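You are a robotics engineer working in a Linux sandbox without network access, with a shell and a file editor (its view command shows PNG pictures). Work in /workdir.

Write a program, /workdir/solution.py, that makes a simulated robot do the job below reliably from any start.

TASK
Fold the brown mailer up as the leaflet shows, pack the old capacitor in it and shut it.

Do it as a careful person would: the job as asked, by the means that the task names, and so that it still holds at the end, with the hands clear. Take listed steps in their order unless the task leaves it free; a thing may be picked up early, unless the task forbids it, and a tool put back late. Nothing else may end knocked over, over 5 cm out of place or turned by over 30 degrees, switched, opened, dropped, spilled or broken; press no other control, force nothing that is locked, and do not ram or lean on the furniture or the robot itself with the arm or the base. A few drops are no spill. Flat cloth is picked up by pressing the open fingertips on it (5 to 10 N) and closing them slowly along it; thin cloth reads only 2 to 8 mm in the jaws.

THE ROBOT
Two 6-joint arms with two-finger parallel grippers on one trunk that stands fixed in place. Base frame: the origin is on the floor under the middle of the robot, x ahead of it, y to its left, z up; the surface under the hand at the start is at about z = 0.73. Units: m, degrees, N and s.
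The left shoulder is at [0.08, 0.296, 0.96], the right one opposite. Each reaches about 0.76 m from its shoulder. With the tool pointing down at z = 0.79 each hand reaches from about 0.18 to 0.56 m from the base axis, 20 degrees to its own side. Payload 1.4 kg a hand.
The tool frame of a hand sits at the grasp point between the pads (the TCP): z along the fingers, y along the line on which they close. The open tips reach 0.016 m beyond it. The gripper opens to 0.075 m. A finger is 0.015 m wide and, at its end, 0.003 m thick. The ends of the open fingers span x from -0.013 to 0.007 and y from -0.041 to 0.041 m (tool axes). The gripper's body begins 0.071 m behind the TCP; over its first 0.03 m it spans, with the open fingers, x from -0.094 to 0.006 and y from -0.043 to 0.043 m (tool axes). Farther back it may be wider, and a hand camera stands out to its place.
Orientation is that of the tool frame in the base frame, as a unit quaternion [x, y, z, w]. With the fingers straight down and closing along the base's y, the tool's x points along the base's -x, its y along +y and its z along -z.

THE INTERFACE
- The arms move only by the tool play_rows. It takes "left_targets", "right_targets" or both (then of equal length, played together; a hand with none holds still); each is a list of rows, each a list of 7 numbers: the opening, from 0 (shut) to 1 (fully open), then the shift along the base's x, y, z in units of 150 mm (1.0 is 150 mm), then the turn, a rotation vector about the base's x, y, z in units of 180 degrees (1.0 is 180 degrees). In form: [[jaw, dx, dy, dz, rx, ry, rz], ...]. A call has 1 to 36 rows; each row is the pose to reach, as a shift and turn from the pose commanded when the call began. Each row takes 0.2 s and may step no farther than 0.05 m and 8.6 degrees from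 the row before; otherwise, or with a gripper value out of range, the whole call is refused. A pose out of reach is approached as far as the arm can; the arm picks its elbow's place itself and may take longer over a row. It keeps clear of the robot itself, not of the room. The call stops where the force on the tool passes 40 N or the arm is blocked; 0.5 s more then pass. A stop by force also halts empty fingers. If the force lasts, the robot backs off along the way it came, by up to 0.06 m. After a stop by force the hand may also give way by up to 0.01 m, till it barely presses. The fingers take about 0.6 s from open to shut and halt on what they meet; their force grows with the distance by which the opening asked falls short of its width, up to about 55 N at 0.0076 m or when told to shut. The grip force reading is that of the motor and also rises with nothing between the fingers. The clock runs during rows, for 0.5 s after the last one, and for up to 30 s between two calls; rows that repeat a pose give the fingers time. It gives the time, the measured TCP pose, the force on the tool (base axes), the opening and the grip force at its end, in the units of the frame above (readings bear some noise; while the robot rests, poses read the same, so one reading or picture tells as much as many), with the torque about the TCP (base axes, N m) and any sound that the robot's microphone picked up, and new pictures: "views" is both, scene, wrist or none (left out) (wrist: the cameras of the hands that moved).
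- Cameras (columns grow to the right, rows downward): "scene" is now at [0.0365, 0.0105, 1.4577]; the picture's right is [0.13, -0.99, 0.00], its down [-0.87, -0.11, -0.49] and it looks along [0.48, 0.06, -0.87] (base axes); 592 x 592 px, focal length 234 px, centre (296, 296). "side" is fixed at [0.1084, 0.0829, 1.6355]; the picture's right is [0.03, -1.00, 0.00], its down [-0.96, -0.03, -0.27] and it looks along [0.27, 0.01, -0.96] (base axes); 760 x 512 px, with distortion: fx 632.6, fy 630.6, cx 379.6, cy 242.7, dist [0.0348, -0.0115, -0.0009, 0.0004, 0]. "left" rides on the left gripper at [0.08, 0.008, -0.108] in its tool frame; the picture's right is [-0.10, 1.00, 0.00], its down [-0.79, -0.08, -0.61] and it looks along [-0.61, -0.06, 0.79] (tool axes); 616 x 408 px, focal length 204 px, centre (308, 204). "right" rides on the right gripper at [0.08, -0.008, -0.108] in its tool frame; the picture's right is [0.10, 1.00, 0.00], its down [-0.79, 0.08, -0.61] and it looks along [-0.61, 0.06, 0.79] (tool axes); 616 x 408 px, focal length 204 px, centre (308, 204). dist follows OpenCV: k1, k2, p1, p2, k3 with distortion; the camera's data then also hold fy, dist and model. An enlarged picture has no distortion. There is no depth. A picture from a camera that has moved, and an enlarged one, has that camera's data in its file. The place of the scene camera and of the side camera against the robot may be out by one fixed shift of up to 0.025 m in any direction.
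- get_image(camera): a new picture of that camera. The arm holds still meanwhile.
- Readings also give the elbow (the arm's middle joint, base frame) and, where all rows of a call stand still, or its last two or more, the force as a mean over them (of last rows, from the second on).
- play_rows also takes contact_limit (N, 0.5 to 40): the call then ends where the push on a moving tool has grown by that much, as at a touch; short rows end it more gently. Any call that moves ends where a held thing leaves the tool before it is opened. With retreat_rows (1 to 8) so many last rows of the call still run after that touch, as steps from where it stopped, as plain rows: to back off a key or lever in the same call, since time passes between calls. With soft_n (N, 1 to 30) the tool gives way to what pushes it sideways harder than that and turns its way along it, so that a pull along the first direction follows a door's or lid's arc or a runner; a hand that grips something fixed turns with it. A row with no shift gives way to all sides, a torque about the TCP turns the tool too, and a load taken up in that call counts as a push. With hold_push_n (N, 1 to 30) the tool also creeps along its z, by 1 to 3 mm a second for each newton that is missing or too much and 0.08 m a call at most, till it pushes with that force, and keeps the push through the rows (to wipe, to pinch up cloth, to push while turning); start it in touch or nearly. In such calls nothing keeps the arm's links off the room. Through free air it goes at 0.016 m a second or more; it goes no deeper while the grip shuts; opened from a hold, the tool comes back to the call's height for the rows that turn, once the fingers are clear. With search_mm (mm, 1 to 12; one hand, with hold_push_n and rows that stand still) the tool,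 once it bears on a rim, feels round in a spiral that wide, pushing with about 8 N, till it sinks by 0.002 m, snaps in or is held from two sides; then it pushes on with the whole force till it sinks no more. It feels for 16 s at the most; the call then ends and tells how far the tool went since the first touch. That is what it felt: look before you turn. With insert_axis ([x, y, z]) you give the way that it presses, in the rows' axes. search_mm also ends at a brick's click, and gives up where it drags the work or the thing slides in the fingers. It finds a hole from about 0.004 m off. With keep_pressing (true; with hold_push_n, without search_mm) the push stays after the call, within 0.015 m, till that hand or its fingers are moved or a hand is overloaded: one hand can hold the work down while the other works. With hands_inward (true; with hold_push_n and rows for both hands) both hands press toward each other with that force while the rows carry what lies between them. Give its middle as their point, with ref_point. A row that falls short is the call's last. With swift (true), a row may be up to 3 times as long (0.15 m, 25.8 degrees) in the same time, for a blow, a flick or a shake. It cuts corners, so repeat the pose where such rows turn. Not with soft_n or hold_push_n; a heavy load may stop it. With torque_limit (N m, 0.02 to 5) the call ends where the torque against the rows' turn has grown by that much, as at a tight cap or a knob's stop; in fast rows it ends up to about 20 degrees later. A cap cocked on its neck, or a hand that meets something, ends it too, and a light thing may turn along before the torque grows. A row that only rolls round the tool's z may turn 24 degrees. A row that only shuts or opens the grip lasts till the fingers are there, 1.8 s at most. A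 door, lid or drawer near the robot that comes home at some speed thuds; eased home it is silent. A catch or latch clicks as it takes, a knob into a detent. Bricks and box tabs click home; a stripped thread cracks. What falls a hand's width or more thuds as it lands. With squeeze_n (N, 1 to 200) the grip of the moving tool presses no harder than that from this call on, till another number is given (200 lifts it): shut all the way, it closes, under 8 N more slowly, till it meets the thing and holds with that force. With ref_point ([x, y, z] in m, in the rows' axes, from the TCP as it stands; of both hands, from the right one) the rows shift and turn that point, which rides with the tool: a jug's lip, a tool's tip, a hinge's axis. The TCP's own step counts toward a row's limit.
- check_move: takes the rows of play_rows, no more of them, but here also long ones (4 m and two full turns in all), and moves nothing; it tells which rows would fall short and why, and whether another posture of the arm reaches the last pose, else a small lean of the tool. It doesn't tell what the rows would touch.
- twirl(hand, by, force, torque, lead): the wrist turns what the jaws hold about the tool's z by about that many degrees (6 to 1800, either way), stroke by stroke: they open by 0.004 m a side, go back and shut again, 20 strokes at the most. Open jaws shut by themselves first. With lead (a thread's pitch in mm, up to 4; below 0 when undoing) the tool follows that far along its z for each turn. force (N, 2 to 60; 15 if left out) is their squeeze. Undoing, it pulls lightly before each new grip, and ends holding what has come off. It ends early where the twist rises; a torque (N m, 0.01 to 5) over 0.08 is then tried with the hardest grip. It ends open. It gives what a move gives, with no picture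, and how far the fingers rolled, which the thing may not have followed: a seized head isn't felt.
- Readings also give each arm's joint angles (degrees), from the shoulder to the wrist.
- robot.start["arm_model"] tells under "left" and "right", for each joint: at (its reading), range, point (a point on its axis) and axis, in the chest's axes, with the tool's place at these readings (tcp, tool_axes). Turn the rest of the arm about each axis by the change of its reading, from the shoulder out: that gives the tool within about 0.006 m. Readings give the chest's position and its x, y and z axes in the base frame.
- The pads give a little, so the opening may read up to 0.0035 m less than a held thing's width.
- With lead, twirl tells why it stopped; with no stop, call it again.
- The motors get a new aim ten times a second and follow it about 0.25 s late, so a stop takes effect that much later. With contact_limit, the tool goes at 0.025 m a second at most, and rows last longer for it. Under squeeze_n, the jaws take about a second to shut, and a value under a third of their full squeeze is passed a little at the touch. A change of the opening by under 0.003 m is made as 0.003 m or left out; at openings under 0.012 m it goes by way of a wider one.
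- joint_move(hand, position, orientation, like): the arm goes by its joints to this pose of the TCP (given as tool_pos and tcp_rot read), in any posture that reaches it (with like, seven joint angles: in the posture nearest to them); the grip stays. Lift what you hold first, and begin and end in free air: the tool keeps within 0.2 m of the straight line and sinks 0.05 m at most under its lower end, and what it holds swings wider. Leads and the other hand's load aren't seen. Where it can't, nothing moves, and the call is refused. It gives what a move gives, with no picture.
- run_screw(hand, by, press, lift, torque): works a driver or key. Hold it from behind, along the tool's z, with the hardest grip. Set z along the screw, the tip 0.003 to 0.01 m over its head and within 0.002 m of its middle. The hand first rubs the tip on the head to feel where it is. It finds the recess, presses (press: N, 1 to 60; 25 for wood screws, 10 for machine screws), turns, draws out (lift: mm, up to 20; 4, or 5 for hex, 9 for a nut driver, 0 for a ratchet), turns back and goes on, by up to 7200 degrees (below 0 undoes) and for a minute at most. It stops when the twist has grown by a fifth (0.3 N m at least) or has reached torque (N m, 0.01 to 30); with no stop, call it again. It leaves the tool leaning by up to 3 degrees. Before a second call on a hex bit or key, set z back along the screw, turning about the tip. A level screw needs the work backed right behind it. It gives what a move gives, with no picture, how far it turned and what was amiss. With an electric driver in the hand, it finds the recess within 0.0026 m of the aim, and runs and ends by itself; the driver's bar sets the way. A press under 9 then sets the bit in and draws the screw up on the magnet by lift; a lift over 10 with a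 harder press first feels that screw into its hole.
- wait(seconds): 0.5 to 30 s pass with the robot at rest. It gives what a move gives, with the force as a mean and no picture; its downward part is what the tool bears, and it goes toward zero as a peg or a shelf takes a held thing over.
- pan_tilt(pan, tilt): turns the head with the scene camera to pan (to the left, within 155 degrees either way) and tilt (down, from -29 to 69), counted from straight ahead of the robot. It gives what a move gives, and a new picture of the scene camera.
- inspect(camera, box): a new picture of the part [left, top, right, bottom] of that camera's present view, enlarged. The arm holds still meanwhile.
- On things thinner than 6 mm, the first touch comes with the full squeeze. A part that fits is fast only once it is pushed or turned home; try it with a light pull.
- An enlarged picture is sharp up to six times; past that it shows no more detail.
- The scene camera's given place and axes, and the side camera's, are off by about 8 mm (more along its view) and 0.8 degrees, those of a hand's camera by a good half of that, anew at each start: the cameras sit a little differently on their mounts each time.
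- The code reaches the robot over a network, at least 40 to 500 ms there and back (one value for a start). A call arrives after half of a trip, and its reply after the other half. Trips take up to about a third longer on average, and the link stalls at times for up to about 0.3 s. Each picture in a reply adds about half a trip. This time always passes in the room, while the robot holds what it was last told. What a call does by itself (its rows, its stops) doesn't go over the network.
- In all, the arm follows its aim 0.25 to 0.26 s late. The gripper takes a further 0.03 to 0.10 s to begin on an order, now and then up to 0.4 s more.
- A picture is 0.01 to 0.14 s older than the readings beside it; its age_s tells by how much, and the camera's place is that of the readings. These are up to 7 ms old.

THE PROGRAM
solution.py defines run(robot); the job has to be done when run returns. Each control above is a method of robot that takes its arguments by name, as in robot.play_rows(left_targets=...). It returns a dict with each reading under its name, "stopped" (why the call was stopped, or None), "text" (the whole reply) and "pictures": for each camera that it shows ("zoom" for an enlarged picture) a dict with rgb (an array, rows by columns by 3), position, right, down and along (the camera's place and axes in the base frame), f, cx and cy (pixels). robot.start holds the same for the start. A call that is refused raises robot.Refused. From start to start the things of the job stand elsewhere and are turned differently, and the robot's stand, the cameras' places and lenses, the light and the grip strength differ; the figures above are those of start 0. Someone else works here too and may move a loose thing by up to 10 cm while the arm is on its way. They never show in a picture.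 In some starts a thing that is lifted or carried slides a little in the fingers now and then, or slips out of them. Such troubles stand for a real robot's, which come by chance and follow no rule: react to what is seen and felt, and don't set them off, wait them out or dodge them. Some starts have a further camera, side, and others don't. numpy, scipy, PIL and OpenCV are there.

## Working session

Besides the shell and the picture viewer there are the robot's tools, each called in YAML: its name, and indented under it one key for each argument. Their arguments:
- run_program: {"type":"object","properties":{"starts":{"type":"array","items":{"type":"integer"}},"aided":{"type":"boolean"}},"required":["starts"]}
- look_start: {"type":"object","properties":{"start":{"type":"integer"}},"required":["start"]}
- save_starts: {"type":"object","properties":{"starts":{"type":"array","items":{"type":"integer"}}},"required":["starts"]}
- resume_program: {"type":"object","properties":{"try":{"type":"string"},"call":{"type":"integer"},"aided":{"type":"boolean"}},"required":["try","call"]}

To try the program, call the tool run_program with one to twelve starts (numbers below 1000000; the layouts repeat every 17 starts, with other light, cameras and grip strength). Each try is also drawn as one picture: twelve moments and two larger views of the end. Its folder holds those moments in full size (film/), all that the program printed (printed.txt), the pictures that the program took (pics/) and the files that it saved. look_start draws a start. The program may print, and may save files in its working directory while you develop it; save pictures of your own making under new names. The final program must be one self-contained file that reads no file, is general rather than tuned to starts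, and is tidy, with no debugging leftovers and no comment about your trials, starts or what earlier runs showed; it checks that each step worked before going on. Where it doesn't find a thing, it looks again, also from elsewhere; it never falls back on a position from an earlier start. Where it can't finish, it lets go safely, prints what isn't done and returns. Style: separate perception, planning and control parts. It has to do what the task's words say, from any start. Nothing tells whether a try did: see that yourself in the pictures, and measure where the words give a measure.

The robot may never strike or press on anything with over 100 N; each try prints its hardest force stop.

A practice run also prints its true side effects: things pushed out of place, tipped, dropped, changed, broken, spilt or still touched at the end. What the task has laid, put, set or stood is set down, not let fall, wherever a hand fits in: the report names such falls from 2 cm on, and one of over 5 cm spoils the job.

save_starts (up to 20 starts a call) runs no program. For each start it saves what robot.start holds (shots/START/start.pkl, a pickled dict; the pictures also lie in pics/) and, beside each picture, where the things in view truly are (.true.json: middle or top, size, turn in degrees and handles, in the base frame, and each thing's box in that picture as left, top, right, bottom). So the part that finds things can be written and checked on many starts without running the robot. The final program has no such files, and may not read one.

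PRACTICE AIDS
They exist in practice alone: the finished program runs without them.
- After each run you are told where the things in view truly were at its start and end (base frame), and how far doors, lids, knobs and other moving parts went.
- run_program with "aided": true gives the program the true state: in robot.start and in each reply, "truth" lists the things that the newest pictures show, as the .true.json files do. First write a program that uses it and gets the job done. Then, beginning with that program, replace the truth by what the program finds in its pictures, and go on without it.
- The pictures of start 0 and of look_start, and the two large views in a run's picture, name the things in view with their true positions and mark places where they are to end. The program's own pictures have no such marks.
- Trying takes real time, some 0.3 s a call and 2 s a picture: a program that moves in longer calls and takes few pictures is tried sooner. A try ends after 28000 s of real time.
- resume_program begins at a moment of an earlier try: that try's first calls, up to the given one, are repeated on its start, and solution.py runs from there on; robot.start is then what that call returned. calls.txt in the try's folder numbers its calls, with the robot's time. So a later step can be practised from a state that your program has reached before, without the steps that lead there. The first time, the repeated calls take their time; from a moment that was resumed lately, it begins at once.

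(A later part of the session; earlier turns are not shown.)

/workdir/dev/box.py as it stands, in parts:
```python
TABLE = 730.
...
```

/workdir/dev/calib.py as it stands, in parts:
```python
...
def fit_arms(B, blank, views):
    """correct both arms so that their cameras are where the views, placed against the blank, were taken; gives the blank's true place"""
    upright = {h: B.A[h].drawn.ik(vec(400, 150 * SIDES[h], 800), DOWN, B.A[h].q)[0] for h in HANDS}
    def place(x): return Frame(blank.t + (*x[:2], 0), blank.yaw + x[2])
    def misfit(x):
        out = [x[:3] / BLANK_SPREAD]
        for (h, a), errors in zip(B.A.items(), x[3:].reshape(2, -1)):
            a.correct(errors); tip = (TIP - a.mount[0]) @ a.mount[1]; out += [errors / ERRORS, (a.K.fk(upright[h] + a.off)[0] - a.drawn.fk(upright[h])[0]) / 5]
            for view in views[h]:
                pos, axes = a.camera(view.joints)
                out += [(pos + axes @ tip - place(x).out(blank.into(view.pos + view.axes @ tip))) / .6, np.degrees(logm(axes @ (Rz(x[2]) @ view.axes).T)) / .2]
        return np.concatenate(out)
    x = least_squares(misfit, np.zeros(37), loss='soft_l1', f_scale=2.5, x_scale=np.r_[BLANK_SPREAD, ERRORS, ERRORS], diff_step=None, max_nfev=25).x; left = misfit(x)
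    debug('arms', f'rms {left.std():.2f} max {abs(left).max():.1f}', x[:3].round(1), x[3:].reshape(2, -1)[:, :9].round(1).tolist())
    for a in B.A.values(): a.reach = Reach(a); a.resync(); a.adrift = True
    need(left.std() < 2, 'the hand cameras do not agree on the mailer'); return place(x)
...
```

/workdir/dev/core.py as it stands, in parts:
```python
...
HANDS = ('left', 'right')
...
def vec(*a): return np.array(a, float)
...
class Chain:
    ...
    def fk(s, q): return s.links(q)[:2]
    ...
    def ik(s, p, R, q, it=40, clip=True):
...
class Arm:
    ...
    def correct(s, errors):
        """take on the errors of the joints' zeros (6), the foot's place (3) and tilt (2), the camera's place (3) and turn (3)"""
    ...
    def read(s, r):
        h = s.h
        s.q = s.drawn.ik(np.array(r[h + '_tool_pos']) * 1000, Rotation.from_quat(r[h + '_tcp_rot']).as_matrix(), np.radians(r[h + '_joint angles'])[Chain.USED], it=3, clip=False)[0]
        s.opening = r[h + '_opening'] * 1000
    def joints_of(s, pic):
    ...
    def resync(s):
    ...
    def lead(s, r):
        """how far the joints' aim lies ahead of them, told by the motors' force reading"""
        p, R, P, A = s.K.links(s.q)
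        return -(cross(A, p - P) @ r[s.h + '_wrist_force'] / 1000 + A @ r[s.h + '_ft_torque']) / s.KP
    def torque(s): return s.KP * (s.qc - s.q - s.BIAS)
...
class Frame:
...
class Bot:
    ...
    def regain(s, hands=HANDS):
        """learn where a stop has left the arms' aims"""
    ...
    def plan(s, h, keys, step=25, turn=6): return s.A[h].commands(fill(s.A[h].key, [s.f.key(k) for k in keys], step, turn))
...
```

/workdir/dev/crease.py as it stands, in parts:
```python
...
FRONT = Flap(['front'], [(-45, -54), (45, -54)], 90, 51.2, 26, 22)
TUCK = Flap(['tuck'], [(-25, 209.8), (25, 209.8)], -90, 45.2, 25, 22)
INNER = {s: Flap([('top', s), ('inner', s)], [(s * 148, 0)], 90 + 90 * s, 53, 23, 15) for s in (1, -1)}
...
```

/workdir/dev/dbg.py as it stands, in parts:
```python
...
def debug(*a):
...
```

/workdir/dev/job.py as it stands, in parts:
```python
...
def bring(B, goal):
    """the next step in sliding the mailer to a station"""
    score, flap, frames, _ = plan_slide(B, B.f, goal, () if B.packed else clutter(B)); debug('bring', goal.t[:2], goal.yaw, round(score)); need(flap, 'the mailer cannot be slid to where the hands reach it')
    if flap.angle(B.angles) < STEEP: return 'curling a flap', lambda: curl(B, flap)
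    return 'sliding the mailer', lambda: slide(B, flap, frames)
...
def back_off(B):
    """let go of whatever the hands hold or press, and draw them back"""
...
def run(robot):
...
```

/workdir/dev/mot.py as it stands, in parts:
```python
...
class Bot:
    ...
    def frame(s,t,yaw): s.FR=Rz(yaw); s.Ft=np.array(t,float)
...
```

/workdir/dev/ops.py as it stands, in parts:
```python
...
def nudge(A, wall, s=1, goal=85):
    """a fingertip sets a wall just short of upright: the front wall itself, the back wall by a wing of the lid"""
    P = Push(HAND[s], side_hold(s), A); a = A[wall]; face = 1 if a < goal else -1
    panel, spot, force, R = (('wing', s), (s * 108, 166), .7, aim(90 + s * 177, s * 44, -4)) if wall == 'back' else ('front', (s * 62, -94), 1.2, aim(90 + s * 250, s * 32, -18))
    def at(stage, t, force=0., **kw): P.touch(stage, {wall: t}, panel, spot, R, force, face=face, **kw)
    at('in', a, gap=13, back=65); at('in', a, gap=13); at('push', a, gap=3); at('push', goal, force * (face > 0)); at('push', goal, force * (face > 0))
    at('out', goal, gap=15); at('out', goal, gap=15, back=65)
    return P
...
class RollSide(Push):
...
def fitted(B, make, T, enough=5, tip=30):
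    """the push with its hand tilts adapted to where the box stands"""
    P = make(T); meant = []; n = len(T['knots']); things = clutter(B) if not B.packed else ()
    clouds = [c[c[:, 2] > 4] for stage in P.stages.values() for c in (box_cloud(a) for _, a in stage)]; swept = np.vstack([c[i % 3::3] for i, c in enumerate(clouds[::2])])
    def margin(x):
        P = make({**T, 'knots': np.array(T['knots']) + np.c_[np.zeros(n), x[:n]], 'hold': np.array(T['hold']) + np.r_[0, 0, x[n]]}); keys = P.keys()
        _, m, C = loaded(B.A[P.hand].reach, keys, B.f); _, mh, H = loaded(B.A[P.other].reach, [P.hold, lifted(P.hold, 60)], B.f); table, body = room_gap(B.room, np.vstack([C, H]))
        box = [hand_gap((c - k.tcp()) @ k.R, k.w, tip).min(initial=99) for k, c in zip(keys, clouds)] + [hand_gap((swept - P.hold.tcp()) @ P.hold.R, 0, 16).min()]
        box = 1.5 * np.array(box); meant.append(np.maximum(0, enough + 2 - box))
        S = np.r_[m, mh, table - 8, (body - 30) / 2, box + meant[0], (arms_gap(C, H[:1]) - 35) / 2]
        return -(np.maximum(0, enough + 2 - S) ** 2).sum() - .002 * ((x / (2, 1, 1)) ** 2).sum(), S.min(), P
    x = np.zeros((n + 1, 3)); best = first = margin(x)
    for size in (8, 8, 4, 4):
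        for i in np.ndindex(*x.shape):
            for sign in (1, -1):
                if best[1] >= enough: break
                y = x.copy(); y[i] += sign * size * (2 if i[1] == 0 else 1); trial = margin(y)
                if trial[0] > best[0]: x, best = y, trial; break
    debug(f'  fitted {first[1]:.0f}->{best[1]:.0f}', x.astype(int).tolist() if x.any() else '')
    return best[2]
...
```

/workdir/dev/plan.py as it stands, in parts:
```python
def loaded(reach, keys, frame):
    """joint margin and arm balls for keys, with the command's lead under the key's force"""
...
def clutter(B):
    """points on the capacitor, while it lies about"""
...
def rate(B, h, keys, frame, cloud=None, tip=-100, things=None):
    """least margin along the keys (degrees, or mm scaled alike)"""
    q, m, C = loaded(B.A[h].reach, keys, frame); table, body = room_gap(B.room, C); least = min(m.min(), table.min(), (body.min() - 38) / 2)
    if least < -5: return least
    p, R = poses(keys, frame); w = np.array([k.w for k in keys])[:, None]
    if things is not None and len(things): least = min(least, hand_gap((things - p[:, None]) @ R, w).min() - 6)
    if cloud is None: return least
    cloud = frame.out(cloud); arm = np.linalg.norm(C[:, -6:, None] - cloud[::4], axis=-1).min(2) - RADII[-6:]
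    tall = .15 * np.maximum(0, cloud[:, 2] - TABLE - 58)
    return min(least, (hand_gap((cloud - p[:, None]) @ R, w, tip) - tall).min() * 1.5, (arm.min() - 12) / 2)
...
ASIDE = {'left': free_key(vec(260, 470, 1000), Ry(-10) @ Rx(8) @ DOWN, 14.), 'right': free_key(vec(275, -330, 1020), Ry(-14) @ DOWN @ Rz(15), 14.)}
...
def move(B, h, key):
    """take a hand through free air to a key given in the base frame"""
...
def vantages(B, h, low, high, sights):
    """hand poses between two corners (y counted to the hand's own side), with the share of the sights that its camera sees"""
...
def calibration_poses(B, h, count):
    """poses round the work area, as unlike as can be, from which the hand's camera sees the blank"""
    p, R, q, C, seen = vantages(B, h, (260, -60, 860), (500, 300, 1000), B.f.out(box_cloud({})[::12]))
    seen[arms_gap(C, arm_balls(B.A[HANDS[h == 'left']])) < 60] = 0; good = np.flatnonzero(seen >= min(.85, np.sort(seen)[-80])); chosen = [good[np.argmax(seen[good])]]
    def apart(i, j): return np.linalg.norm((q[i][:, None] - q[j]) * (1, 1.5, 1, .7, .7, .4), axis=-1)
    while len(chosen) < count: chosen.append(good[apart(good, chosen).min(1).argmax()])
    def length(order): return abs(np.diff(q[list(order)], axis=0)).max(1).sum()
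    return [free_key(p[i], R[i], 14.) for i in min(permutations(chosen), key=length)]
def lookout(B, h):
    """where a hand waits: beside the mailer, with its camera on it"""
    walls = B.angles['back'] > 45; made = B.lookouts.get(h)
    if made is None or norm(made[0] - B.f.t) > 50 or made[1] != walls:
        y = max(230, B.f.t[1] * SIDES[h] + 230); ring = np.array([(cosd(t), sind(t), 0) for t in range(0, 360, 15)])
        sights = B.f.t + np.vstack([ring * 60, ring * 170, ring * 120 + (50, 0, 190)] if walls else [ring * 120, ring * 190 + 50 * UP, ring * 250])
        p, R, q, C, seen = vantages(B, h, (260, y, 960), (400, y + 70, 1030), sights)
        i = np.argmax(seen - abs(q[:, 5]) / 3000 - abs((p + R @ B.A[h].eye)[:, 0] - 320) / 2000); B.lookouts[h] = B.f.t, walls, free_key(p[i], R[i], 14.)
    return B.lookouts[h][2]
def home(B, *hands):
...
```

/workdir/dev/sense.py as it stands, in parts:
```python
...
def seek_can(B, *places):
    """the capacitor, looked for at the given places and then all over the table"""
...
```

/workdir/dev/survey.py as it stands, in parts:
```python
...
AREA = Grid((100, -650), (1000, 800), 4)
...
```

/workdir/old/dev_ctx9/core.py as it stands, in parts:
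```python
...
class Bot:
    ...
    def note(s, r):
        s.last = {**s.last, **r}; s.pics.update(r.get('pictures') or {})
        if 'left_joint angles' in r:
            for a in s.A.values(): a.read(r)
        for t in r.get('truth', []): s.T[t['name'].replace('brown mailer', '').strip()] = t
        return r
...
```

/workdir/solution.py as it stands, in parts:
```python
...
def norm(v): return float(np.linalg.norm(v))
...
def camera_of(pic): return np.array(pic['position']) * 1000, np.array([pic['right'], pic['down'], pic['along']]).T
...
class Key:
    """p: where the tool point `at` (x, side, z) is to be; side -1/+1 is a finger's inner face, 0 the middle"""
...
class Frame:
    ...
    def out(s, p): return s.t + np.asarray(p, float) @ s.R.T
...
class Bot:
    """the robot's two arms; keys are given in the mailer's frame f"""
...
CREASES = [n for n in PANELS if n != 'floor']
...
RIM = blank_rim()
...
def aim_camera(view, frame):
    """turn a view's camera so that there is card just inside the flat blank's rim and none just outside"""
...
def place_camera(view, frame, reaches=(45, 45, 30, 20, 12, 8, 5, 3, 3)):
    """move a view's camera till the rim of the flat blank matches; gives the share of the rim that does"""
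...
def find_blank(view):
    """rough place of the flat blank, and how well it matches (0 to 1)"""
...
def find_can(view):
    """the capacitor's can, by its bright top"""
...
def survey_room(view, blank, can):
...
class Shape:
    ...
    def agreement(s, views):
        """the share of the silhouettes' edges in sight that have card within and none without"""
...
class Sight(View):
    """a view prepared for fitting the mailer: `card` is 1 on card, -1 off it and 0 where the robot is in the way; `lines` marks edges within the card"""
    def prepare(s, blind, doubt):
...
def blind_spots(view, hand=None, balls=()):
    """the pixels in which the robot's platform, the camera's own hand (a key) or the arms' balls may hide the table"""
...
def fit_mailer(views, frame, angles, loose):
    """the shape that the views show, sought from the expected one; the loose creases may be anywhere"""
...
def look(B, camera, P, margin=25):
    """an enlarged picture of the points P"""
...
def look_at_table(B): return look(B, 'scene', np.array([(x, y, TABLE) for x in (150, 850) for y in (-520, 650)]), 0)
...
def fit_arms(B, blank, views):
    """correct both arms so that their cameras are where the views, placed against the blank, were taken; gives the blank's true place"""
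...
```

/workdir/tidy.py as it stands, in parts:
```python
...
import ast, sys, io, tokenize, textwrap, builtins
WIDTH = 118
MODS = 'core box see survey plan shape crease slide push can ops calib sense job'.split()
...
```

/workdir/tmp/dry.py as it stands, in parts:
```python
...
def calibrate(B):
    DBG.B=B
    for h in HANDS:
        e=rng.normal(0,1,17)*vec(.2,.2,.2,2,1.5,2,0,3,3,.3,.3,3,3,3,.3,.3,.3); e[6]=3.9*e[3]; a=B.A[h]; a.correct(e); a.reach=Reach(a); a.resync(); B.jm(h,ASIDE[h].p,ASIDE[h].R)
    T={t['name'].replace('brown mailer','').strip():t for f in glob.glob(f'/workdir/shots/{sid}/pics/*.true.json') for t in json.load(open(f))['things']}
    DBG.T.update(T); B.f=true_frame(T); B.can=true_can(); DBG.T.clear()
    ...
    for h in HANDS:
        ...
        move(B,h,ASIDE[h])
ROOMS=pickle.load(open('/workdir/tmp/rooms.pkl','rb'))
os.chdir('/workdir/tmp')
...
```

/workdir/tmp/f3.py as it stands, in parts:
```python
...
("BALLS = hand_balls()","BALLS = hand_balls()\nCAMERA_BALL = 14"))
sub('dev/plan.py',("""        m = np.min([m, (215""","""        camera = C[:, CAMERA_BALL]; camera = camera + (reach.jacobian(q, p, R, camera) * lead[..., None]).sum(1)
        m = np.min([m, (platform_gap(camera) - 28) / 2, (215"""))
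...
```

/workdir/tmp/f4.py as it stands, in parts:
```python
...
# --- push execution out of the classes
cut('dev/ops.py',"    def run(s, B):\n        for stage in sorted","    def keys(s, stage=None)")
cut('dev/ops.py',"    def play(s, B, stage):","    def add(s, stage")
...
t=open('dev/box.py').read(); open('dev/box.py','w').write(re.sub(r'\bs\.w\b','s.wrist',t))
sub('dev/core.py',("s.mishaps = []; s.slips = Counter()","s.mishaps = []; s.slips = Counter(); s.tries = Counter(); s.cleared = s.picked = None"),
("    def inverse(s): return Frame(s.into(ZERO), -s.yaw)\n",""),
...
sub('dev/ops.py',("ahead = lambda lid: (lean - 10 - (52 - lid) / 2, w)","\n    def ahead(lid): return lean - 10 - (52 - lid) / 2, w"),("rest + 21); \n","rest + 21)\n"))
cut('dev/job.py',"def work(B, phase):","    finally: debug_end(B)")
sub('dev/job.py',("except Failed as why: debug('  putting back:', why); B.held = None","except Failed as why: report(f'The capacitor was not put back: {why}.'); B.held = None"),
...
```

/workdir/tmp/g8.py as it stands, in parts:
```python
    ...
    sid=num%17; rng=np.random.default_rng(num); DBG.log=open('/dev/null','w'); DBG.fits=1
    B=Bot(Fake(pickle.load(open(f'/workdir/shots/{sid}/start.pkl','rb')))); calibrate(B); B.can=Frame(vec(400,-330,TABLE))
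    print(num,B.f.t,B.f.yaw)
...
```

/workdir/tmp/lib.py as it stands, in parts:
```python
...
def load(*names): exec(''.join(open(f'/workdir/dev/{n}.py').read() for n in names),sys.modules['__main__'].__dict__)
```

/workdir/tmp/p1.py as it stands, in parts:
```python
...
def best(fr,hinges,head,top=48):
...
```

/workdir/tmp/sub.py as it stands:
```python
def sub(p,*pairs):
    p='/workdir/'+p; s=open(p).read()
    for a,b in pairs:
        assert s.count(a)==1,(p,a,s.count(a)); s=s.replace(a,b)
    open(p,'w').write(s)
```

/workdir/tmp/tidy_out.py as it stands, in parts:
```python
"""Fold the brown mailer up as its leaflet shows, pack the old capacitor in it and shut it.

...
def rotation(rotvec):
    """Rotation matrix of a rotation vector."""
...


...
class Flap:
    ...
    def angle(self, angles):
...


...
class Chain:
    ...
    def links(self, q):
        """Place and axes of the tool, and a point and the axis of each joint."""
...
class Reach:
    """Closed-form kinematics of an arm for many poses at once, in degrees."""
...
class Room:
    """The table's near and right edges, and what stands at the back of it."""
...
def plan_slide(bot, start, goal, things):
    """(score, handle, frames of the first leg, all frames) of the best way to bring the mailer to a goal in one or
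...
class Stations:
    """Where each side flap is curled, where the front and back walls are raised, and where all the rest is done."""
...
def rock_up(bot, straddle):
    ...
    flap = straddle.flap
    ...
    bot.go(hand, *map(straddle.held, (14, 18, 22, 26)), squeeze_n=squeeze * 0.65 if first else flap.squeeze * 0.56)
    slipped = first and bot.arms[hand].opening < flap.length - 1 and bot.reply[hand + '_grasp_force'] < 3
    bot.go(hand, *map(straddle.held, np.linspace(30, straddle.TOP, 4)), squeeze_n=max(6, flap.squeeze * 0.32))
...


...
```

```bash
cd /workdir; PYTHONPATH=tmp python3 - <<'EOF'
from sub import sub
sub('dev/core.py',("[Chain.USED], it=3, clip=False)","[Chain.USED], 3, clip=False)"))
sub('dev/calib.py',(" diff_step=None,",""))
sub('dev/job.py',("score, flap, frames, _ = plan_slide(B, B.f, goal, () if B.packed else clutter(B)); debug('bring', goal.t[:2], goal.yaw, round(score))","_, flap, frames, _ = plan_slide(B, B.f, goal, () if B.packed else clutter(B)); debug('bring', goal.t[:2], goal.yaw)"))
sub('dev/ops.py',("; things = clutter(B) if not B.packed else ()",""),("best = first = margin(x)","best = margin(x)"),("fitted {first[1]:.0f}->{best[1]:.0f}","fitted {best[1]:.0f}"))
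sub('dev/plan.py',("    q, m, C = loaded(B.A[h].reach, keys, frame); table","    _, m, C = loaded(B.A[h].reach, keys, frame); table"),("p, R, q, C, seen = vantages(B, h, (260","p, R, q, _, seen = vantages(B, h, (260"))
EOF
grep -n "def lead" -A3 dev/core.py | cut -c1-200; grep -n "p, R, pts, ax = s.K.links(q)\|links(q)" dev/core.py | cut -c1-220; grep -n "^rate \|^lookout \|^fitted \|^bring " tidy_spec.txt
cat > tmp/dry2.py <<'EOF'
# dry run of the TIDY build against a perfect fake robot: tmp/dry2.py FILE start...
import sys,pickle,time,glob,os,json,traceback
exec(open(sys.argv[1]).read())
class D: step=''; bot=None
class Fake:
    class Refused(Exception): pass
    def __init__(s,st):
        s.start=st; s.K={h:Chain(st,h) for h in HANDS}; s.q={h:np.radians(st[h+'_joint angles'])[Chain.USED] for h in HANDS}; s.t=0; s.w=dict(left=.075,right=.075); s.n=0
    def rep(s):
        r=dict(text='click',stopped=None,time_s=s.t); s.t+=.7; s.n+=1
        for h in HANDS:
            p,R=s.K[h].fk(s.q[h]); r[h+'_tool_pos']=p/1000; r[h+'_tcp_rot']=Rotation.from_matrix(R).as_quat(); r[h+'_joint angles']=np.insert(np.degrees(s.q[h]),2,0); r[h+'_opening']=max(s.w[h],.0518 if h==D.bot.carrier and ('capac' in D.step) else .003); r[h+'_grasp_force']=10
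            r[h+'_wrist_force']=r[h+'_ft_torque']=np.zeros(3)
        return r
    def joint_move(s,hand,position,orientation,like):
        s.q[hand]=s.K[hand].ik(np.array(position)*1000,Rotation.from_quat(orientation).as_matrix(),np.radians(like)[Chain.USED])[0]; s.t+=2; return s.rep()
    def play_rows(s,left_targets=(),right_targets=(),squeeze_n=None):
        for h,rows in zip(HANDS,(left_targets,right_targets)):
            p0,R0=s.K[h].fk(s.q[h]); json.dumps(rows)
            for row in rows:
                row=np.array(row); s.t+=.2; s.w[h]=row[0]*.075; s.q[h],e=s.K[h].ik(p0+row[1:4]*150,rotation(row[4:]*np.pi)@R0,s.q[h])
        return s.rep()
    def wait(s,seconds): return s.rep()
def still_inside(B,P): pass
def can_from_hand(B): return B.can
def confirm(B): pass
class Tries(Counter):
    def __setitem__(s,k,v): D.step=k; super().__setitem__(k,v)
def sense(B):
    home(B,B.busy); home(B); step=D.step
    if 'sliding' in step: B.mailer=Frame(B.mailer.origin+np.r_[rng.normal(0,6,2),0],B.mailer.yaw+rng.normal(0,2))
    A=B.angles
    if 'packing' in step: B.can=Frame(B.mailer.origin,B.mailer.yaw); B.packed=True
    if 'curling' in step or 'front wall' in step:
        for flap in list(INNER.values())+[FRONT,TUCK]:
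            if flap.creases[-1] in B.loose: A[flap.creases[-1]]-=4*(flap.angle(A)<40)
    if 'the lid' in step: A['lid']=91 if 'press' in step else 80
    B.loose=set()
def calibrate(B):
    D.bot=B; B.tries=Tries()
    for h in HANDS:
        e=rng.normal(0,1,17)*vec(.2,.2,.2,2,1.5,2,0,3,3,.3,.3,3,3,3,.3,.3,.3); e[6]=3.9*e[3]; a=B.arms[h]; a.correct(e); a.reach=Reach(a); a.resync(); B.joint_move(h,ASIDE[h].pos,ASIDE[h].rot)
    T={t['name'].replace('brown mailer','').strip():t for f in glob.glob(f'/workdir/shots/{sid}/pics/*.true.json') for t in json.load(open(f))['things']}
    t=T['']; B.mailer=Frame(vec(*(np.array(t['centre'][:2])*1000),TABLE),t['yaw']); t=T['old capacitor']; B.can=Frame(vec(*(np.array(t['centre'][:2])*1000),TABLE),t['yaw']); B.lay=B.can.origin
    near,right,leaf=ROOMS[sid]; B.room=Room(near,right,(AREA.x>leaf)&(AREA.y>-100)); B.stations=Stations(B)
    for h in HANDS:
        for key in calibration_poses(B,h,7): move(B,h,key)
        move(B,h,ASIDE[h])
    B.regain(); back_off(B)
ROOMS=pickle.load(open('/workdir/tmp/rooms.pkl','rb'))
for sid in map(int,sys.argv[2:]):
    rng=np.random.default_rng(sid); D.step=''; t0=time.time(); print(sid,end=' ',flush=True); F=Fake(pickle.load(open(f'/workdir/shots/{sid}/start.pkl','rb')))
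    try: run(F)
    except Exception: print(traceback.format_exc()[-900:])
    print('   ',F.n,'calls',round(time.time()-t0),'s',list(D.bot.tries.values()))
EOF
```

```text
118:    def lead(s, r):
119-        """how far the joints' aim lies ahead of them, told by the motors' force reading"""
120-        p, R, P, A = s.K.links(s.q)
121-        return -(cross(A, p - P) @ r[s.h + '_wrist_force'] / 1000 + A @ r[s.h + '_ft_torque']) / s.KP
55:    def fk(s, q): return s.links(q)[:2]
64:            p1, R1, P, A = s.links(q); e = np.r_[p - p1, 200 * logm(R @ R1.T)]
136:            p, R, P, A = s.K.links(q); tau = (cross(A, k.p - P) @ k.F + (0 if k.M is None else A @ k.M)) / 1000
192:rate | C m k | The least margin along keys, in degrees or in mm scaled alike. The hand is to clear the things (base frame) and the cloud (the keys' frame).
202:lookout | C | Where a hand waits: beside the mailer, with its camera on it.
267:fitted | P=push n=count m mh=hold_margin C H=hold_balls S=margins k c=cloud a=angles x=change y=changed margin.m=reach_margin | The fold that make(tilts) plans, with the hands' tilts adapted to where the mailer stands.
343:bring | | The next step in sliding the mailer to a station.Traceback (most recent call last):
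  File "<stdin>", line 6, in <module>
  File "/workdir/tmp/sub.py", line 4, in sub
    assert s.count(a)==1,(p,a,s.count(a)); s=s.replace(a,b)
           ^^^^^^^^^^^^^
AssertionError: ('/workdir/dev/plan.py', 'p, R, q, C, seen = vantages(B, h, (260', 2)
```

```bash
cd /workdir; PYTHONPATH=tmp python3 - <<'EOF'
from sub import sub
sub('dev/plan.py',("    q, m, C = loaded(B.A[h].reach, keys, frame); table","    _, m, C = loaded(B.A[h].reach, keys, frame); table"),("p, R, q, C, seen = vantages(B, h, (260, y","p, R, q, _, seen = vantages(B, h, (260, y"))
sub('dev/core.py',("p, R, P, A = s.K.links(s.q)\n","p, _, P, A = s.K.links(s.q)\n"),("p, R, P, A = s.K.links(q); tau","p, _, P, A = s.K.links(q); tau"))
EOF
sed -i 's/^WIDTH = 118/WIDTH = 119/' tidy.py; python3 tidy.py tmp/tidy_out.py; python3 tmp/lint.py tmp/tidy_out.py | grep -v "undefined top\|nodef\|\*\*$\| key \| at "; awk 'length>119' tmp/tidy_out.py; cd tmp; (OMP_NUM_THREADS=1 python3 dry2.py tidy_out.py 0 1 2 3 4 5 6 7 8 > d2a.txt 2>&1 &  OMP_NUM_THREADS=1 python3 dry2.py tidy_out.py 9 10 11 12 13 14 15 16 > d2b.txt 2>&1; wait); cat d2a.txt d2b.txt
```

```text
3846 lines; longest 710 ; unused: ['run']
1971 pinch up params [True, False] 
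unknown attrs ['Refused', 'accumulate', 'as_matrix', 'as_quat', 'as_rotvec', 'default_rng', 'filled', 'findall', 'from_matrix', 'from_quat', 'from_rotvec', 'magnitude', 'query', 'search', 'uniform']
attrs never read ['run']
0 The mailer is folded, packed and shut.
    389 calls 16 s [1, 5, 3, 4, 1, 4, 2, 2, 2, 1, 2, 1, 1, 1]
1 The mailer is folded, packed and shut.
    394 calls 22 s [1, 5, 4, 4, 1, 4, 2, 2, 2, 1, 2, 1, 1, 1]
2 The mailer is folded, packed and shut.
    383 calls 17 s [1, 5, 4, 2, 1, 4, 2, 2, 2, 1, 2, 1, 1, 1]
3 The mailer is folded, packed and shut.
    377 calls 16 s [1, 5, 4, 2, 1, 4, 2, 2, 2, 1, 2, 1, 1, 1]
4 The mailer is folded, packed and shut.
    371 calls 14 s [1, 5, 3, 2, 1, 4, 2, 2, 2, 1, 2, 1, 1, 1]
5 The mailer is folded, packed and shut.
    396 calls 17 s [1, 5, 4, 4, 1, 4, 2, 2, 2, 1, 2, 1, 1, 1]
6 The mailer is folded, packed and shut.
    396 calls 17 s [1, 6, 4, 3, 1, 4, 2, 2, 2, 1, 2, 1, 1, 1]
7 The mailer is folded, packed and shut.
    387 calls 16 s [1, 5, 3, 4, 1, 4, 2, 2, 2, 1, 2, 1, 1, 1]
8 The mailer is folded, packed and shut.
    369 calls 15 s [1, 5, 3, 2, 1, 4, 2, 2, 2, 1, 2, 1, 1, 1]
9 The mailer is folded, packed and shut.
    370 calls 16 s [1, 5, 3, 2, 1, 4, 2, 2, 2, 1, 2, 1, 1, 1]
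10 The mailer is folded, packed and shut.
    396 calls 15 s [1, 5, 4, 4, 1, 4, 2, 2, 2, 1, 2, 1, 1, 1]
11 The mailer is folded, packed and shut.
    393 calls 16 s [1, 7, 4, 2, 1, 4, 2, 2, 2, 1, 2, 1, 1, 1]
12 The mailer is folded, packed and shut.
    389 calls 15 s [1, 5, 3, 4, 1, 4, 2, 2, 2, 1, 2, 1, 1, 1]
13 The mailer is folded, packed and shut.
    376 calls 15 s [1, 5, 4, 2, 1, 4, 2, 2, 2, 1, 2, 1, 1, 1]
14 The mailer is folded, packed and shut.
    375 calls 17 s [1, 5, 3, 2, 1, 4, 2, 2, 2, 1, 2, 1, 1, 1]
15 The mailer is folded, packed and shut.
    372 calls 16 s [1, 5, 3, 2, 1, 4, 2, 2, 2, 1, 2, 1, 1, 1]
16 The mailer is folded, packed and shut.
    407 calls 32 s [1, 7, 6, 2, 1, 4, 2, 2, 2, 1, 2, 1, 1, 1]
```

```bash
cd /workdir; sed -n 1240,1580p tmp/tidy_out.py
```

```text
    'back ear': (-90, 125), 'outer': (0, 95), 'top': (0, 95), 'inner': (0, 105), 'wing': (-20, 150)
}


class Shape:
    """The mailer at a frame, with its creases at given angles."""

    def __init__(self, frame, angles):
        self.frame = frame
        self.angles = angles
        rot, shift = map(np.array, zip(*placements(angles).values()))
        self.rot = frame.rot @ rot
        self.origin = frame.out(shift)
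        self.corners = self.place(*CORNERS[:2])

    def place(self, points, panel):
        return self.turn(points, panel) + self.origin[panel]

    def turn(self, vectors, panel):
        return np.einsum('nij,nj->ni', self.rot[panel], vectors)

    def shifted(self, change):
        """The shape with x, y, yaw and the creases changed by so much."""
        return Shape(
            Frame(self.frame.origin + (*change[:2], 0), self.frame.yaw + change[2]),
            {name: self.angles[name] + d for name, d in zip(CREASES, np.r_[change[3:], np.zeros(len(CREASES))])}
        )

    def speeds(self, points, panel):
        """How points on panels move with the frame's x, y and yaw and with each crease (per mm or degree)."""
        creases = [PANELS[name] for name in CREASES]
        own = np.arange(1, len(PANELS))
        pivot = np.vstack([self.frame.origin, self.place(np.array([(*crease[1], 0) for crease in creases]), own)])
        axis = np.vstack([UP, self.turn(np.array([(crease[2][1], -crease[2][0], 0) for crease in creases]), own)])
        turning = (
            np.radians(cross(axis, points[:, None] - pivot)) * np.c_[np.ones(len(points)), CARRIES[panel]][..., None]
        )
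        return np.concatenate([np.broadcast_to([X, Y], (len(points), 2, 3)), turning], 1)

    def silhouette(self, view, scale):
        mask = np.zeros((np.array(view.card.shape) * scale).astype(int), 'u1')
        uv = np.round(((view.project(self.corners) + 0.5) * scale - 0.5).clip(-4000, 4000) * 16).astype('i4')
        for face in np.split(uv, CORNERS[2]):
            cv2.fillPoly(mask, [face], 1, shift=4)
        return mask

    def hides(self, eye, points, panel):
        """Whether other panels lie between the eye and points on panels."""
        start = np.einsum('ki,kij->kj', eye - self.origin, self.rot)[:, None]
        rays = (points - eye) @ self.rot
        u = -start[..., 2] / np.where(rays[..., 2] == 0, 1e-09, rays[..., 2])
        index = np.arange(len(self.rot))[:, None]
        return (
            (panel_at(start + u[..., None] * rays) == index)
            & (u > 0)
            & (u < 1 - 2 / np.linalg.norm(points - eye, axis=1))
            & (index != panel)
        ).any(0)

    def rims(self):
        """All outline samples: point, tangent, outward direction and the panel's normal."""
        panel, points, tangents, _ = RIMS
        tangents = self.turn(tangents, panel)
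        up = self.rot[panel, :, 2]
        return self.place(points, panel), tangents, cross(tangents, up), up

    def inner_edges(self, view):
        """The cut edges in sight: panel, point, image point and image normal."""
        panel, _, _, cut = RIMS
        points, tangents, outward, up = [v[cut] for v in self.rims()]
        panel = panel[cut]
        ray = view.pos - points
        points = points + 1.5 * up * (np.sign((ray * up).sum(1)) * ((ray * outward).sum(1) < 0))[:, None]
        seen = ~self.hides(view.pos, points, panel)
        return panel[seen], points[seen], *across_edge(view, points[seen], tangents[seen], outward[seen])

    def outer_edges(self, view):
        """The edges that bound the silhouette, likewise."""
        points, tangents, outward, up = self.rims()
        _, normals = across_edge(view, points, tangents, outward)
        points = points + 1.5 * up * np.sign((view.flow(points, normals) * up).sum(1))[:, None]
        uv = view.project(points)
        free = lookup(self.silhouette(view, 2).astype('f4'), (uv + 1.2 * normals)[None] * 2 + 0.5)[0] < 0.3
        return RIMS[0][free], points[free], (uv - 0.6 * normals * RIMS[3][:, None])[free], normals[free]

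    def overlap(self, views):
        """The card, less the background, that the silhouettes cover, in square mm."""
        return sum(
            view.coarse[self.silhouette(view, 0.5) > 0].sum() * 4 / view.scale(self.frame.origin) ** 2
            for view in views
        )

    def edge_match(self, views):
        return sum(np.nansum(lookup(view.lines, self.inner_edges(view)[2][None])) for view in views)

    def worth(self, views):
        return self.overlap(views) + 40 * self.edge_match(views)

    def agreement(self, views):
        """The share of the silhouettes' edges in sight that have card within and none without."""
        sides = np.hstack(
            [
                lookup(view.card, uv + vec(-2, 2.5)[:, None, None] * normals, 0)
                for view in views
                for _, _, uv, normals in [self.outer_edges(view)]
            ]
        )
        return ((sides[0] > 0) & (sides[1] < 0)).sum() / max(50, sides.all(0).sum())


def slide_onto(shape, views, sizes=(16, 8, 4, 2)):
    """Shift and turn a shape till its silhouettes cover the card best."""
    best = shape.overlap(views)
    for size in sizes:
        for _ in range(8):
            trials = [shape.shifted(size * d) for d in np.vstack([np.diag([1, 1, 0.45]), -np.diag([1, 1, 0.45])])]
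            scores = [trial.overlap(views) for trial in trials]
            if max(scores) <= best:
                break
            best = max(scores)
            shape = trials[np.argmax(scores)]
    return shape


def swing(shape, views, name, expected, toll):
    """The shape with one crease at the angle that matches best; leaving the expected angle costs a toll."""

    def worth(angle):
        trial = Shape(shape.frame, {**shape.angles, name: angle})
        if trial.corners[:, 2].min() < min(TABLE - 6, shape.corners[:, 2].min()):
            return -np.inf
        return trial.worth(views) - toll * min(1, abs(angle - expected) / 20)

    low, high = SWING[name if name in SWING else name[0]]
    best = max([shape.angles[name], *np.arange(low, high + 1, 6.0)], key=worth)
    return Shape(shape.frame, {**shape.angles, name: max((best, best - 2, best + 2), key=worth)})


def edge_pulls(shape, view, reach):
    """For each edge sample: how it moves in the picture with the shape, and how strong an edge lies at each offset."""
    way = np.arange(-reach - 3, reach + 3.1, 0.5)
    out = []
    for (panel, points, uv, normals), image in (
        (shape.outer_edges(view), view.card), (shape.inner_edges(view), view.busy)
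    ):
        if not len(points):
            continue
        profile = np.nan_to_num(lookup(image, uv[:, None] + way[:, None] * normals[:, None]))
        strength = (
            np.maximum(0, profile[:, 3:-9] - profile[:, 9:-3] - 1)
            if image is view.card
            else np.maximum(0, profile[:, 6:-6] - 0.5 * (profile[:, :-12] + profile[:, 12:]) - 0.05)
        )
        out.append(
            (
                np.c_[np.einsum('nj,nkj->nk', view.flow(points, normals), shape.speeds(points, panel)), normals],
                strength
            )
        )
    return [np.vstack(v) for v in zip(*out)] + [way[6:-6]]


def refine(shape, views, expected, spread, reaches=(8, 6, 4, 3, 3)):
    """Fit the frame and all creases to the edges in the pictures; gives the shape and the doubt left in its numbers.
    """
    count = 3 + len(CREASES)
    shifts = np.zeros(2 * len(views))
    weight = 1 / np.r_[spread, np.repeat([view.doubt for view in views], 2)] ** 2
    for reach in reaches:
        jacobian = []
        strength = []
        for i, view in enumerate(views):
            moves, profile, way = edge_pulls(shape, view, reach)
            jacobian.append(np.zeros((len(profile), len(weight))))
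            jacobian[-1][:, [*range(count), count + 2 * i, count + 2 * i + 1]] = moves
            strength.append(profile)
        jacobian = np.vstack(jacobian)
        strength = np.vstack(strength)
        aim = np.r_[0, 0, 0, [expected[name] - shape.angles[name] for name in CREASES], 0 * shifts]
        change = np.r_[np.zeros(count), shifts]
        for width in reach * vec(0.7, 0.5, 0.35):
            pull = strength * np.exp(-((way - (jacobian @ change)[:, None]) / width) ** 2 / 2)
            mass = pull.sum(1)
            off = pull @ way / (mass + 1e-09)
            trust = mass / (mass + 1) / 4
            hessian = jacobian.T * trust @ jacobian + np.diag(weight)
            change = np.linalg.solve(hessian, jacobian.T * trust @ off + weight * aim)
        shape = shape.shifted(change[:count])
        shifts = change[count:]
    return shape, np.sqrt(np.diag(np.linalg.inv(hessian)))[:count]


def fit_side(shape, views, side):
    """The shape with a side either locked or standing open, whichever matches better."""
    outer, top, inner = side_creases(side)[2:]
    was = locked(shape.angles, side)
    shut = Shape(shape.frame, {**shape.angles, **dict.fromkeys(side_creases(side), 90.0)})

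    def settled(guess):
        for name in (outer, inner) * 2:
            guess = swing(guess, views, name, guess.angles[name], 100)
        return guess

    rolled = [
        Shape(shape.frame, {**shape.angles, outer: outer_angle, top: top_angle, inner: inner_angle})
        for outer_angle in range(10, 85, 10)
        for top_angle, inner_angle in ((3, 50), (3, 70), (3, 90), (35, 60), (35, 80))
    ]
    rolled = max(
        map(settled, sorted(rolled, key=lambda guess: -guess.worth(views))[:3]), key=lambda guess: guess.worth(views)
    )
    if was or rolled.worth(views) > (shape := settled(shape)).worth(views) + 150:
        shape = rolled
    return shut if shut.worth(views) + (400 if was else -400) > shape.worth(views) else shape


def fit_mailer(views, frame, angles, loose):
    """The shape that the views show, sought from the expected one; the loose creases may be anywhere."""
    shape = slide_onto(Shape(frame, angles), views)
    for name in CREASES:
        if name in loose and name[0] != 'top' and not (name[0] in ('outer', 'inner') and ('outer', name[1]) in loose):
            shape = swing(shape, views, name, angles[name], 100)
    for side in (1, -1):
        if ('outer', side) in loose:
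            shape = fit_side(shape, views, side)
    shape = slide_onto(shape, views, (4, 2))
    fixed = [name for side in (1, -1) if locked(shape.angles, side) for name in side_creases(side)]
    if shape.angles['lid'] > 75:
        fixed += ['tuck', ('wing', 1), ('wing', -1)]
    for name in CREASES:
        if name[0] != 'top' and name not in fixed:
            shape = swing(shape, views, name, angles[name], 100 if name in loose else 500)
    spread = [20, 20, 10] + [0.3 if name in fixed else 3 if name[0] == 'top' else 8 for name in CREASES]
    return refine(shape, views, shape.angles, spread)[0]


def extent(bot):
    """Points that span where the mailer may be."""
    return bot.mailer.out(
        np.vstack([mailer_cloud(bot.angles)[::9], mailer_cloud({**bot.angles, **dict.fromkeys(bot.loose, 20)})[::9]])
    )


# ---------------------------------------------------------------------------------------------------------------------
# Perception: the capacitor
# ---------------------------------------------------------------------------------------------------------------------


def whiteness(view):
    return np.minimum(view.rgb[..., 0] / view.cast, view.rgb[..., 2])


def find_can(view):
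    """The capacitor's frame, found by its bright top; None if it is not to be seen."""
    grid = Grid((130, -520), (700, 450), 2)
    white = grid.seen(view, whiteness(view), TABLE + 31)
    ground = cv2.medianBlur(white.astype('u1'), 71).astype('f4')
    best = (2.5, None)
    for share in (1.25, 1.45, 1.8, 2.4):
        mask = cv2.morphologyEx(((white > share * ground) & (white > 40)).astype('u1'), cv2.MORPH_CLOSE, grid.size(7))
        mask = cv2.morphologyEx(mask, cv2.MORPH_OPEN, grid.size(7))
        for outline in cv2.findContours(mask, cv2.RETR_EXTERNAL, cv2.CHAIN_APPROX_NONE)[0]:
            (j, i), size, turn = cv2.minAreaRect(outline)
            fill = cv2.contourArea(outline) / max(size[0] * size[1], 1)
            width, length = (np.sort(size) + 1) * grid.cell
            misfit = np.hypot(np.hypot((length - 83) / 7, (width - 45) / 5), (1 - fill) / 0.15)
            if misfit < best[0]:
                best = misfit, Frame(
                    vec(*grid.low + vec(i, j) * grid.cell, TABLE), wrap(90 * (size[0] > size[1]) - turn)
                )
    return best[1]


def print_lines():
    """A template of the three lines of print on the capacitor's label."""
    label = Grid((-35, -20), (36, 21), 1)
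    lines = (abs(label.x) < 27) & (abs(abs(abs(label.y) - 4.25) - 4.25) < 2.6)
    return cv2.GaussianBlur(lines.astype('f4'), (0, 0), 1.2)


LABEL = print_lines()


def find_label(view, near, reach, turns):
    """The capacitor by the print on its top, within reach of a frame and turned from it by one of the turns; None if
    it is not there.
    """
    grid = Grid((-35 - reach, -20 - reach), (36 + reach, 21 + reach), 1)
    top = np.stack([grid.x, grid.y, 31 + 0 * grid.x], -1)
    best = (0,)
    grain = 0.004 * (grid.x % 2).astype('f4')
    for turn in turns:
        frame = Frame(near.origin, near.yaw + turn)
        light = np.log(lookup(view.rgb[..., 1], view.project(frame.out(top)), 0) + 10)
        ink = np.minimum(cv2.morphologyEx(light, cv2.MORPH_BLACKHAT, grid.size(5)), 0.3)
        ink -= np.maximum(*[cv2.morphologyEx(ink, cv2.MORPH_OPEN, np.ones(size, 'u1')) for size in ((11, 1), (1, 9))])
        score = cv2.matchTemplate(cv2.GaussianBlur(ink, (0, 0), 1.5) + grain, LABEL, cv2.TM_CCOEFF_NORMED)
        i = np.unravel_index(score.argmax(), score.shape)
        best = max(best, (float(score[i]), *frame.out((i[0] - reach, i[1] - reach, 0)), frame.yaw))
    return Frame(best[1:4], best[4]) if best[0] > 0.56 else None


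def can_near(view, place, reach):
    """The capacitor within reach of a place, turned anyhow; None if it is not there."""
    can = find_label(view, Frame(vec(*place[:2], TABLE)), reach, range(0, 180, 5))
    return can and find_label(view, can, 6, range(-4, 5))


def seek_can(bot, *places):
    """The capacitor, looked for at the given places and then all over the table."""
    bright = find_can(look_at_table(bot))
    for place in [
        *places,
        *([bright.origin] if bright else []),
        *[vec(x, y, TABLE) for y in (-200, -420, 20, 240) for x in (310, 530)]
    ]:
        if (can := can_near(look(bot, 'scene', square(place, 160), 0), place, 120)):
            return can
    need(bright, 'the capacitor is not to be seen')
    return bright


def can_from_hand(bot):
    """The capacitor as the carrying hand's camera sees it from just above; None if it has been moved."""
    bot.call('wait', seconds=0.5)
    seen = find_label(look(bot, bot.carrier, bot.can.out(CAN * (1.8, 3, 1)), 10), bot.can, 20, range(-14, 15, 2))
    return seen if seen and is_near(seen, bot.can, 14, 11) else None


# ---------------------------------------------------------------------------------------------------------------------
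# Planning: reach and free motion
# ---------------------------------------------------------------------------------------------------------------------


def loaded(reach, keys, frame):
    """Joints, least margin and balls for keys, allowing for the aim's lead under each key's force."""
    pos, rot = poses(keys, frame)
    q, margin, balls = reach.solve(pos, rot)
    force = np.array([ZERO if key.force is None else key.force for key in keys]) @ frame.rot.T
    if force.any():
        jacobian = reach.jacobian(q, pos, rot, frame.out(np.array([key.pos for key in keys])))
```

```bash
cd /workdir; python3 tidy.py solution.py; cat > tmp/p2.py <<'EOF'
# offline check of the tidy build's perception on recorded views
import sys,pickle,glob,json,time
exec(open('/workdir/solution.py').read())
run_='/workdir/runs/'+sys.argv[1]; st=pickle.load(open(run_+'/states.pkl','rb')); data=[]
with open(run_+'/data.pkl','rb') as f:
    while True:
        try: data.append(pickle.load(f))
        except EOFError: break
def mk(v): return Sight(dict(rgb=cv2.imdecode(v['png'],1),f=v['f'],cx=v['cx'],cy=v['cy']),v['pos'],v['axes'])
for d in data[::4]:
    views=[]
    for v in d['views']:
        V=mk(v); c=v['camera']
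        views.append(V.prepare(blind_spots(V,Key(*d['hands'][c][:3])),1.5) if c in HANDS else V.prepare(blind_spots(V,balls=[x[3] for x in d['hands'].values()]),.3))
    fr,ang,loose=d['prior'][:3]
    s=fit_mailer(views,Frame(*fr),ang,loose); print(d['step'][:20],round(s.agreement(views),2),round(norm(s.frame.origin-d['got'][0][0]),2),round(max(abs(s.angles[k]-d['got'][1][k]) for k in CREASES),2))
d=data[0]; V=mk(d['views'][-1]); f,m=find_blank(V); print(f.origin,f.yaw,m,d['got'][0]); print(place_camera(V,f))
class R:
    class Refused(Exception): pass
    start=st['start']
    def inspect(s,camera,box): return dict(pictures=dict(zoom=s.start['pictures'][camera]))
    def wait(s,seconds): return {}
B=Bot(R()); B.head=camera_of(R.start['pictures']['scene']); T=look_at_table(B); B.mailer,m=find_blank(T); print(B.mailer.origin,m); print(find_can(T)); 
try: B.can=seek_can(B); print(B.can.origin)
except Failed as e: print(e); B.can=Frame(*d['truth']['can'])
r=survey_room(T,B.mailer,B.can); print(r.near,r.right)
views={}
for h in HANDS:
    v=look(B,h,B.mailer.out(RIM[0]),30); aim_camera(v,B.mailer); print(place_camera(v,B.mailer)); views[h]=[v]
try: print(fit_arms(B,B.mailer,views).origin)
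except Failed as e: print(e)
print(can_from_hand(B)); B.lay=B.can.origin
for f in (confirm,locate_can):
    try: print(f(B))
    except Failed as e: print(e)
EOF
grep -n "DBG.prior" dev/sense.py | cut -c1-200; cd tmp; OMP_NUM_THREADS=1 python3 p2.py 081_start104
```

```text
3846 lines; longest 710 ; unused: ['run']
22:        home(B, B.busy); home(B); DBG.fresh.clear(); B.call('wait', seconds=.5); DBG.prior = dict(f=plain(B.f), angles=dict(B.angles), loose=set(B.loose))Traceback (most recent call last):
  File "/workdir/tmp/p2.py", line 15, in <module>
    fr,ang,loose=d['prior'][:3]
                 ~~~~~~~~~~^^^^
KeyError: slice(None, 3, None)
```

```bash
cd /workdir/tmp; sed -i "s/d\['prior'\]\[:3\]/d['prior'].values()/" p2.py; OMP_NUM_THREADS=1 python3 p2.py 081_start104
```

```text
 0.89 0.0 0.0
sliding the mailer 0.97 0.0 0.0
sliding the mailer 0.92 0.0 0.0
raising the back wal 0.93 0.0 0.0
folding the ears 0.94 0.0 0.0
setting the walls up 0.97 0.0 0.0
rolling the sides 0.97 0.0 0.0
folding the tuck fla 0.97 0.0 0.0
[376. 202. 730.] 177 0.9008514881134033 (array([370.26767973, 201.67346513, 730.        ]), np.float64(-181.2043447739951))
0.9049881235154394
[384. 206. 730.] 0.8957839012145996
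<__main__.Frame object at 0x7fd5431c15b0>
[ 549.6000061  -160.19998169  730.        ]
216 -442
0.8028503562945368
0.4180522565320665
[364.43344814 197.09709802 730.        ]
None
NoneTraceback (most recent call last):
  File "/workdir/tmp/p2.py", line 34, in <module>
    try: print(f(B))
               ~^^^
  File "<string>", line 3279, in locate_can
  File "<string>", line 3120, in hands_aside
  File "<string>", line 3102, in move
  File "<string>", line 2979, in joint_move
  File "<string>", line 2970, in call
AttributeError: 'R' object has no attribute 'joint_move'
```

```bash
cd /workdir; cp solution.py old/tidy083.py
```

```text
(no output)
```

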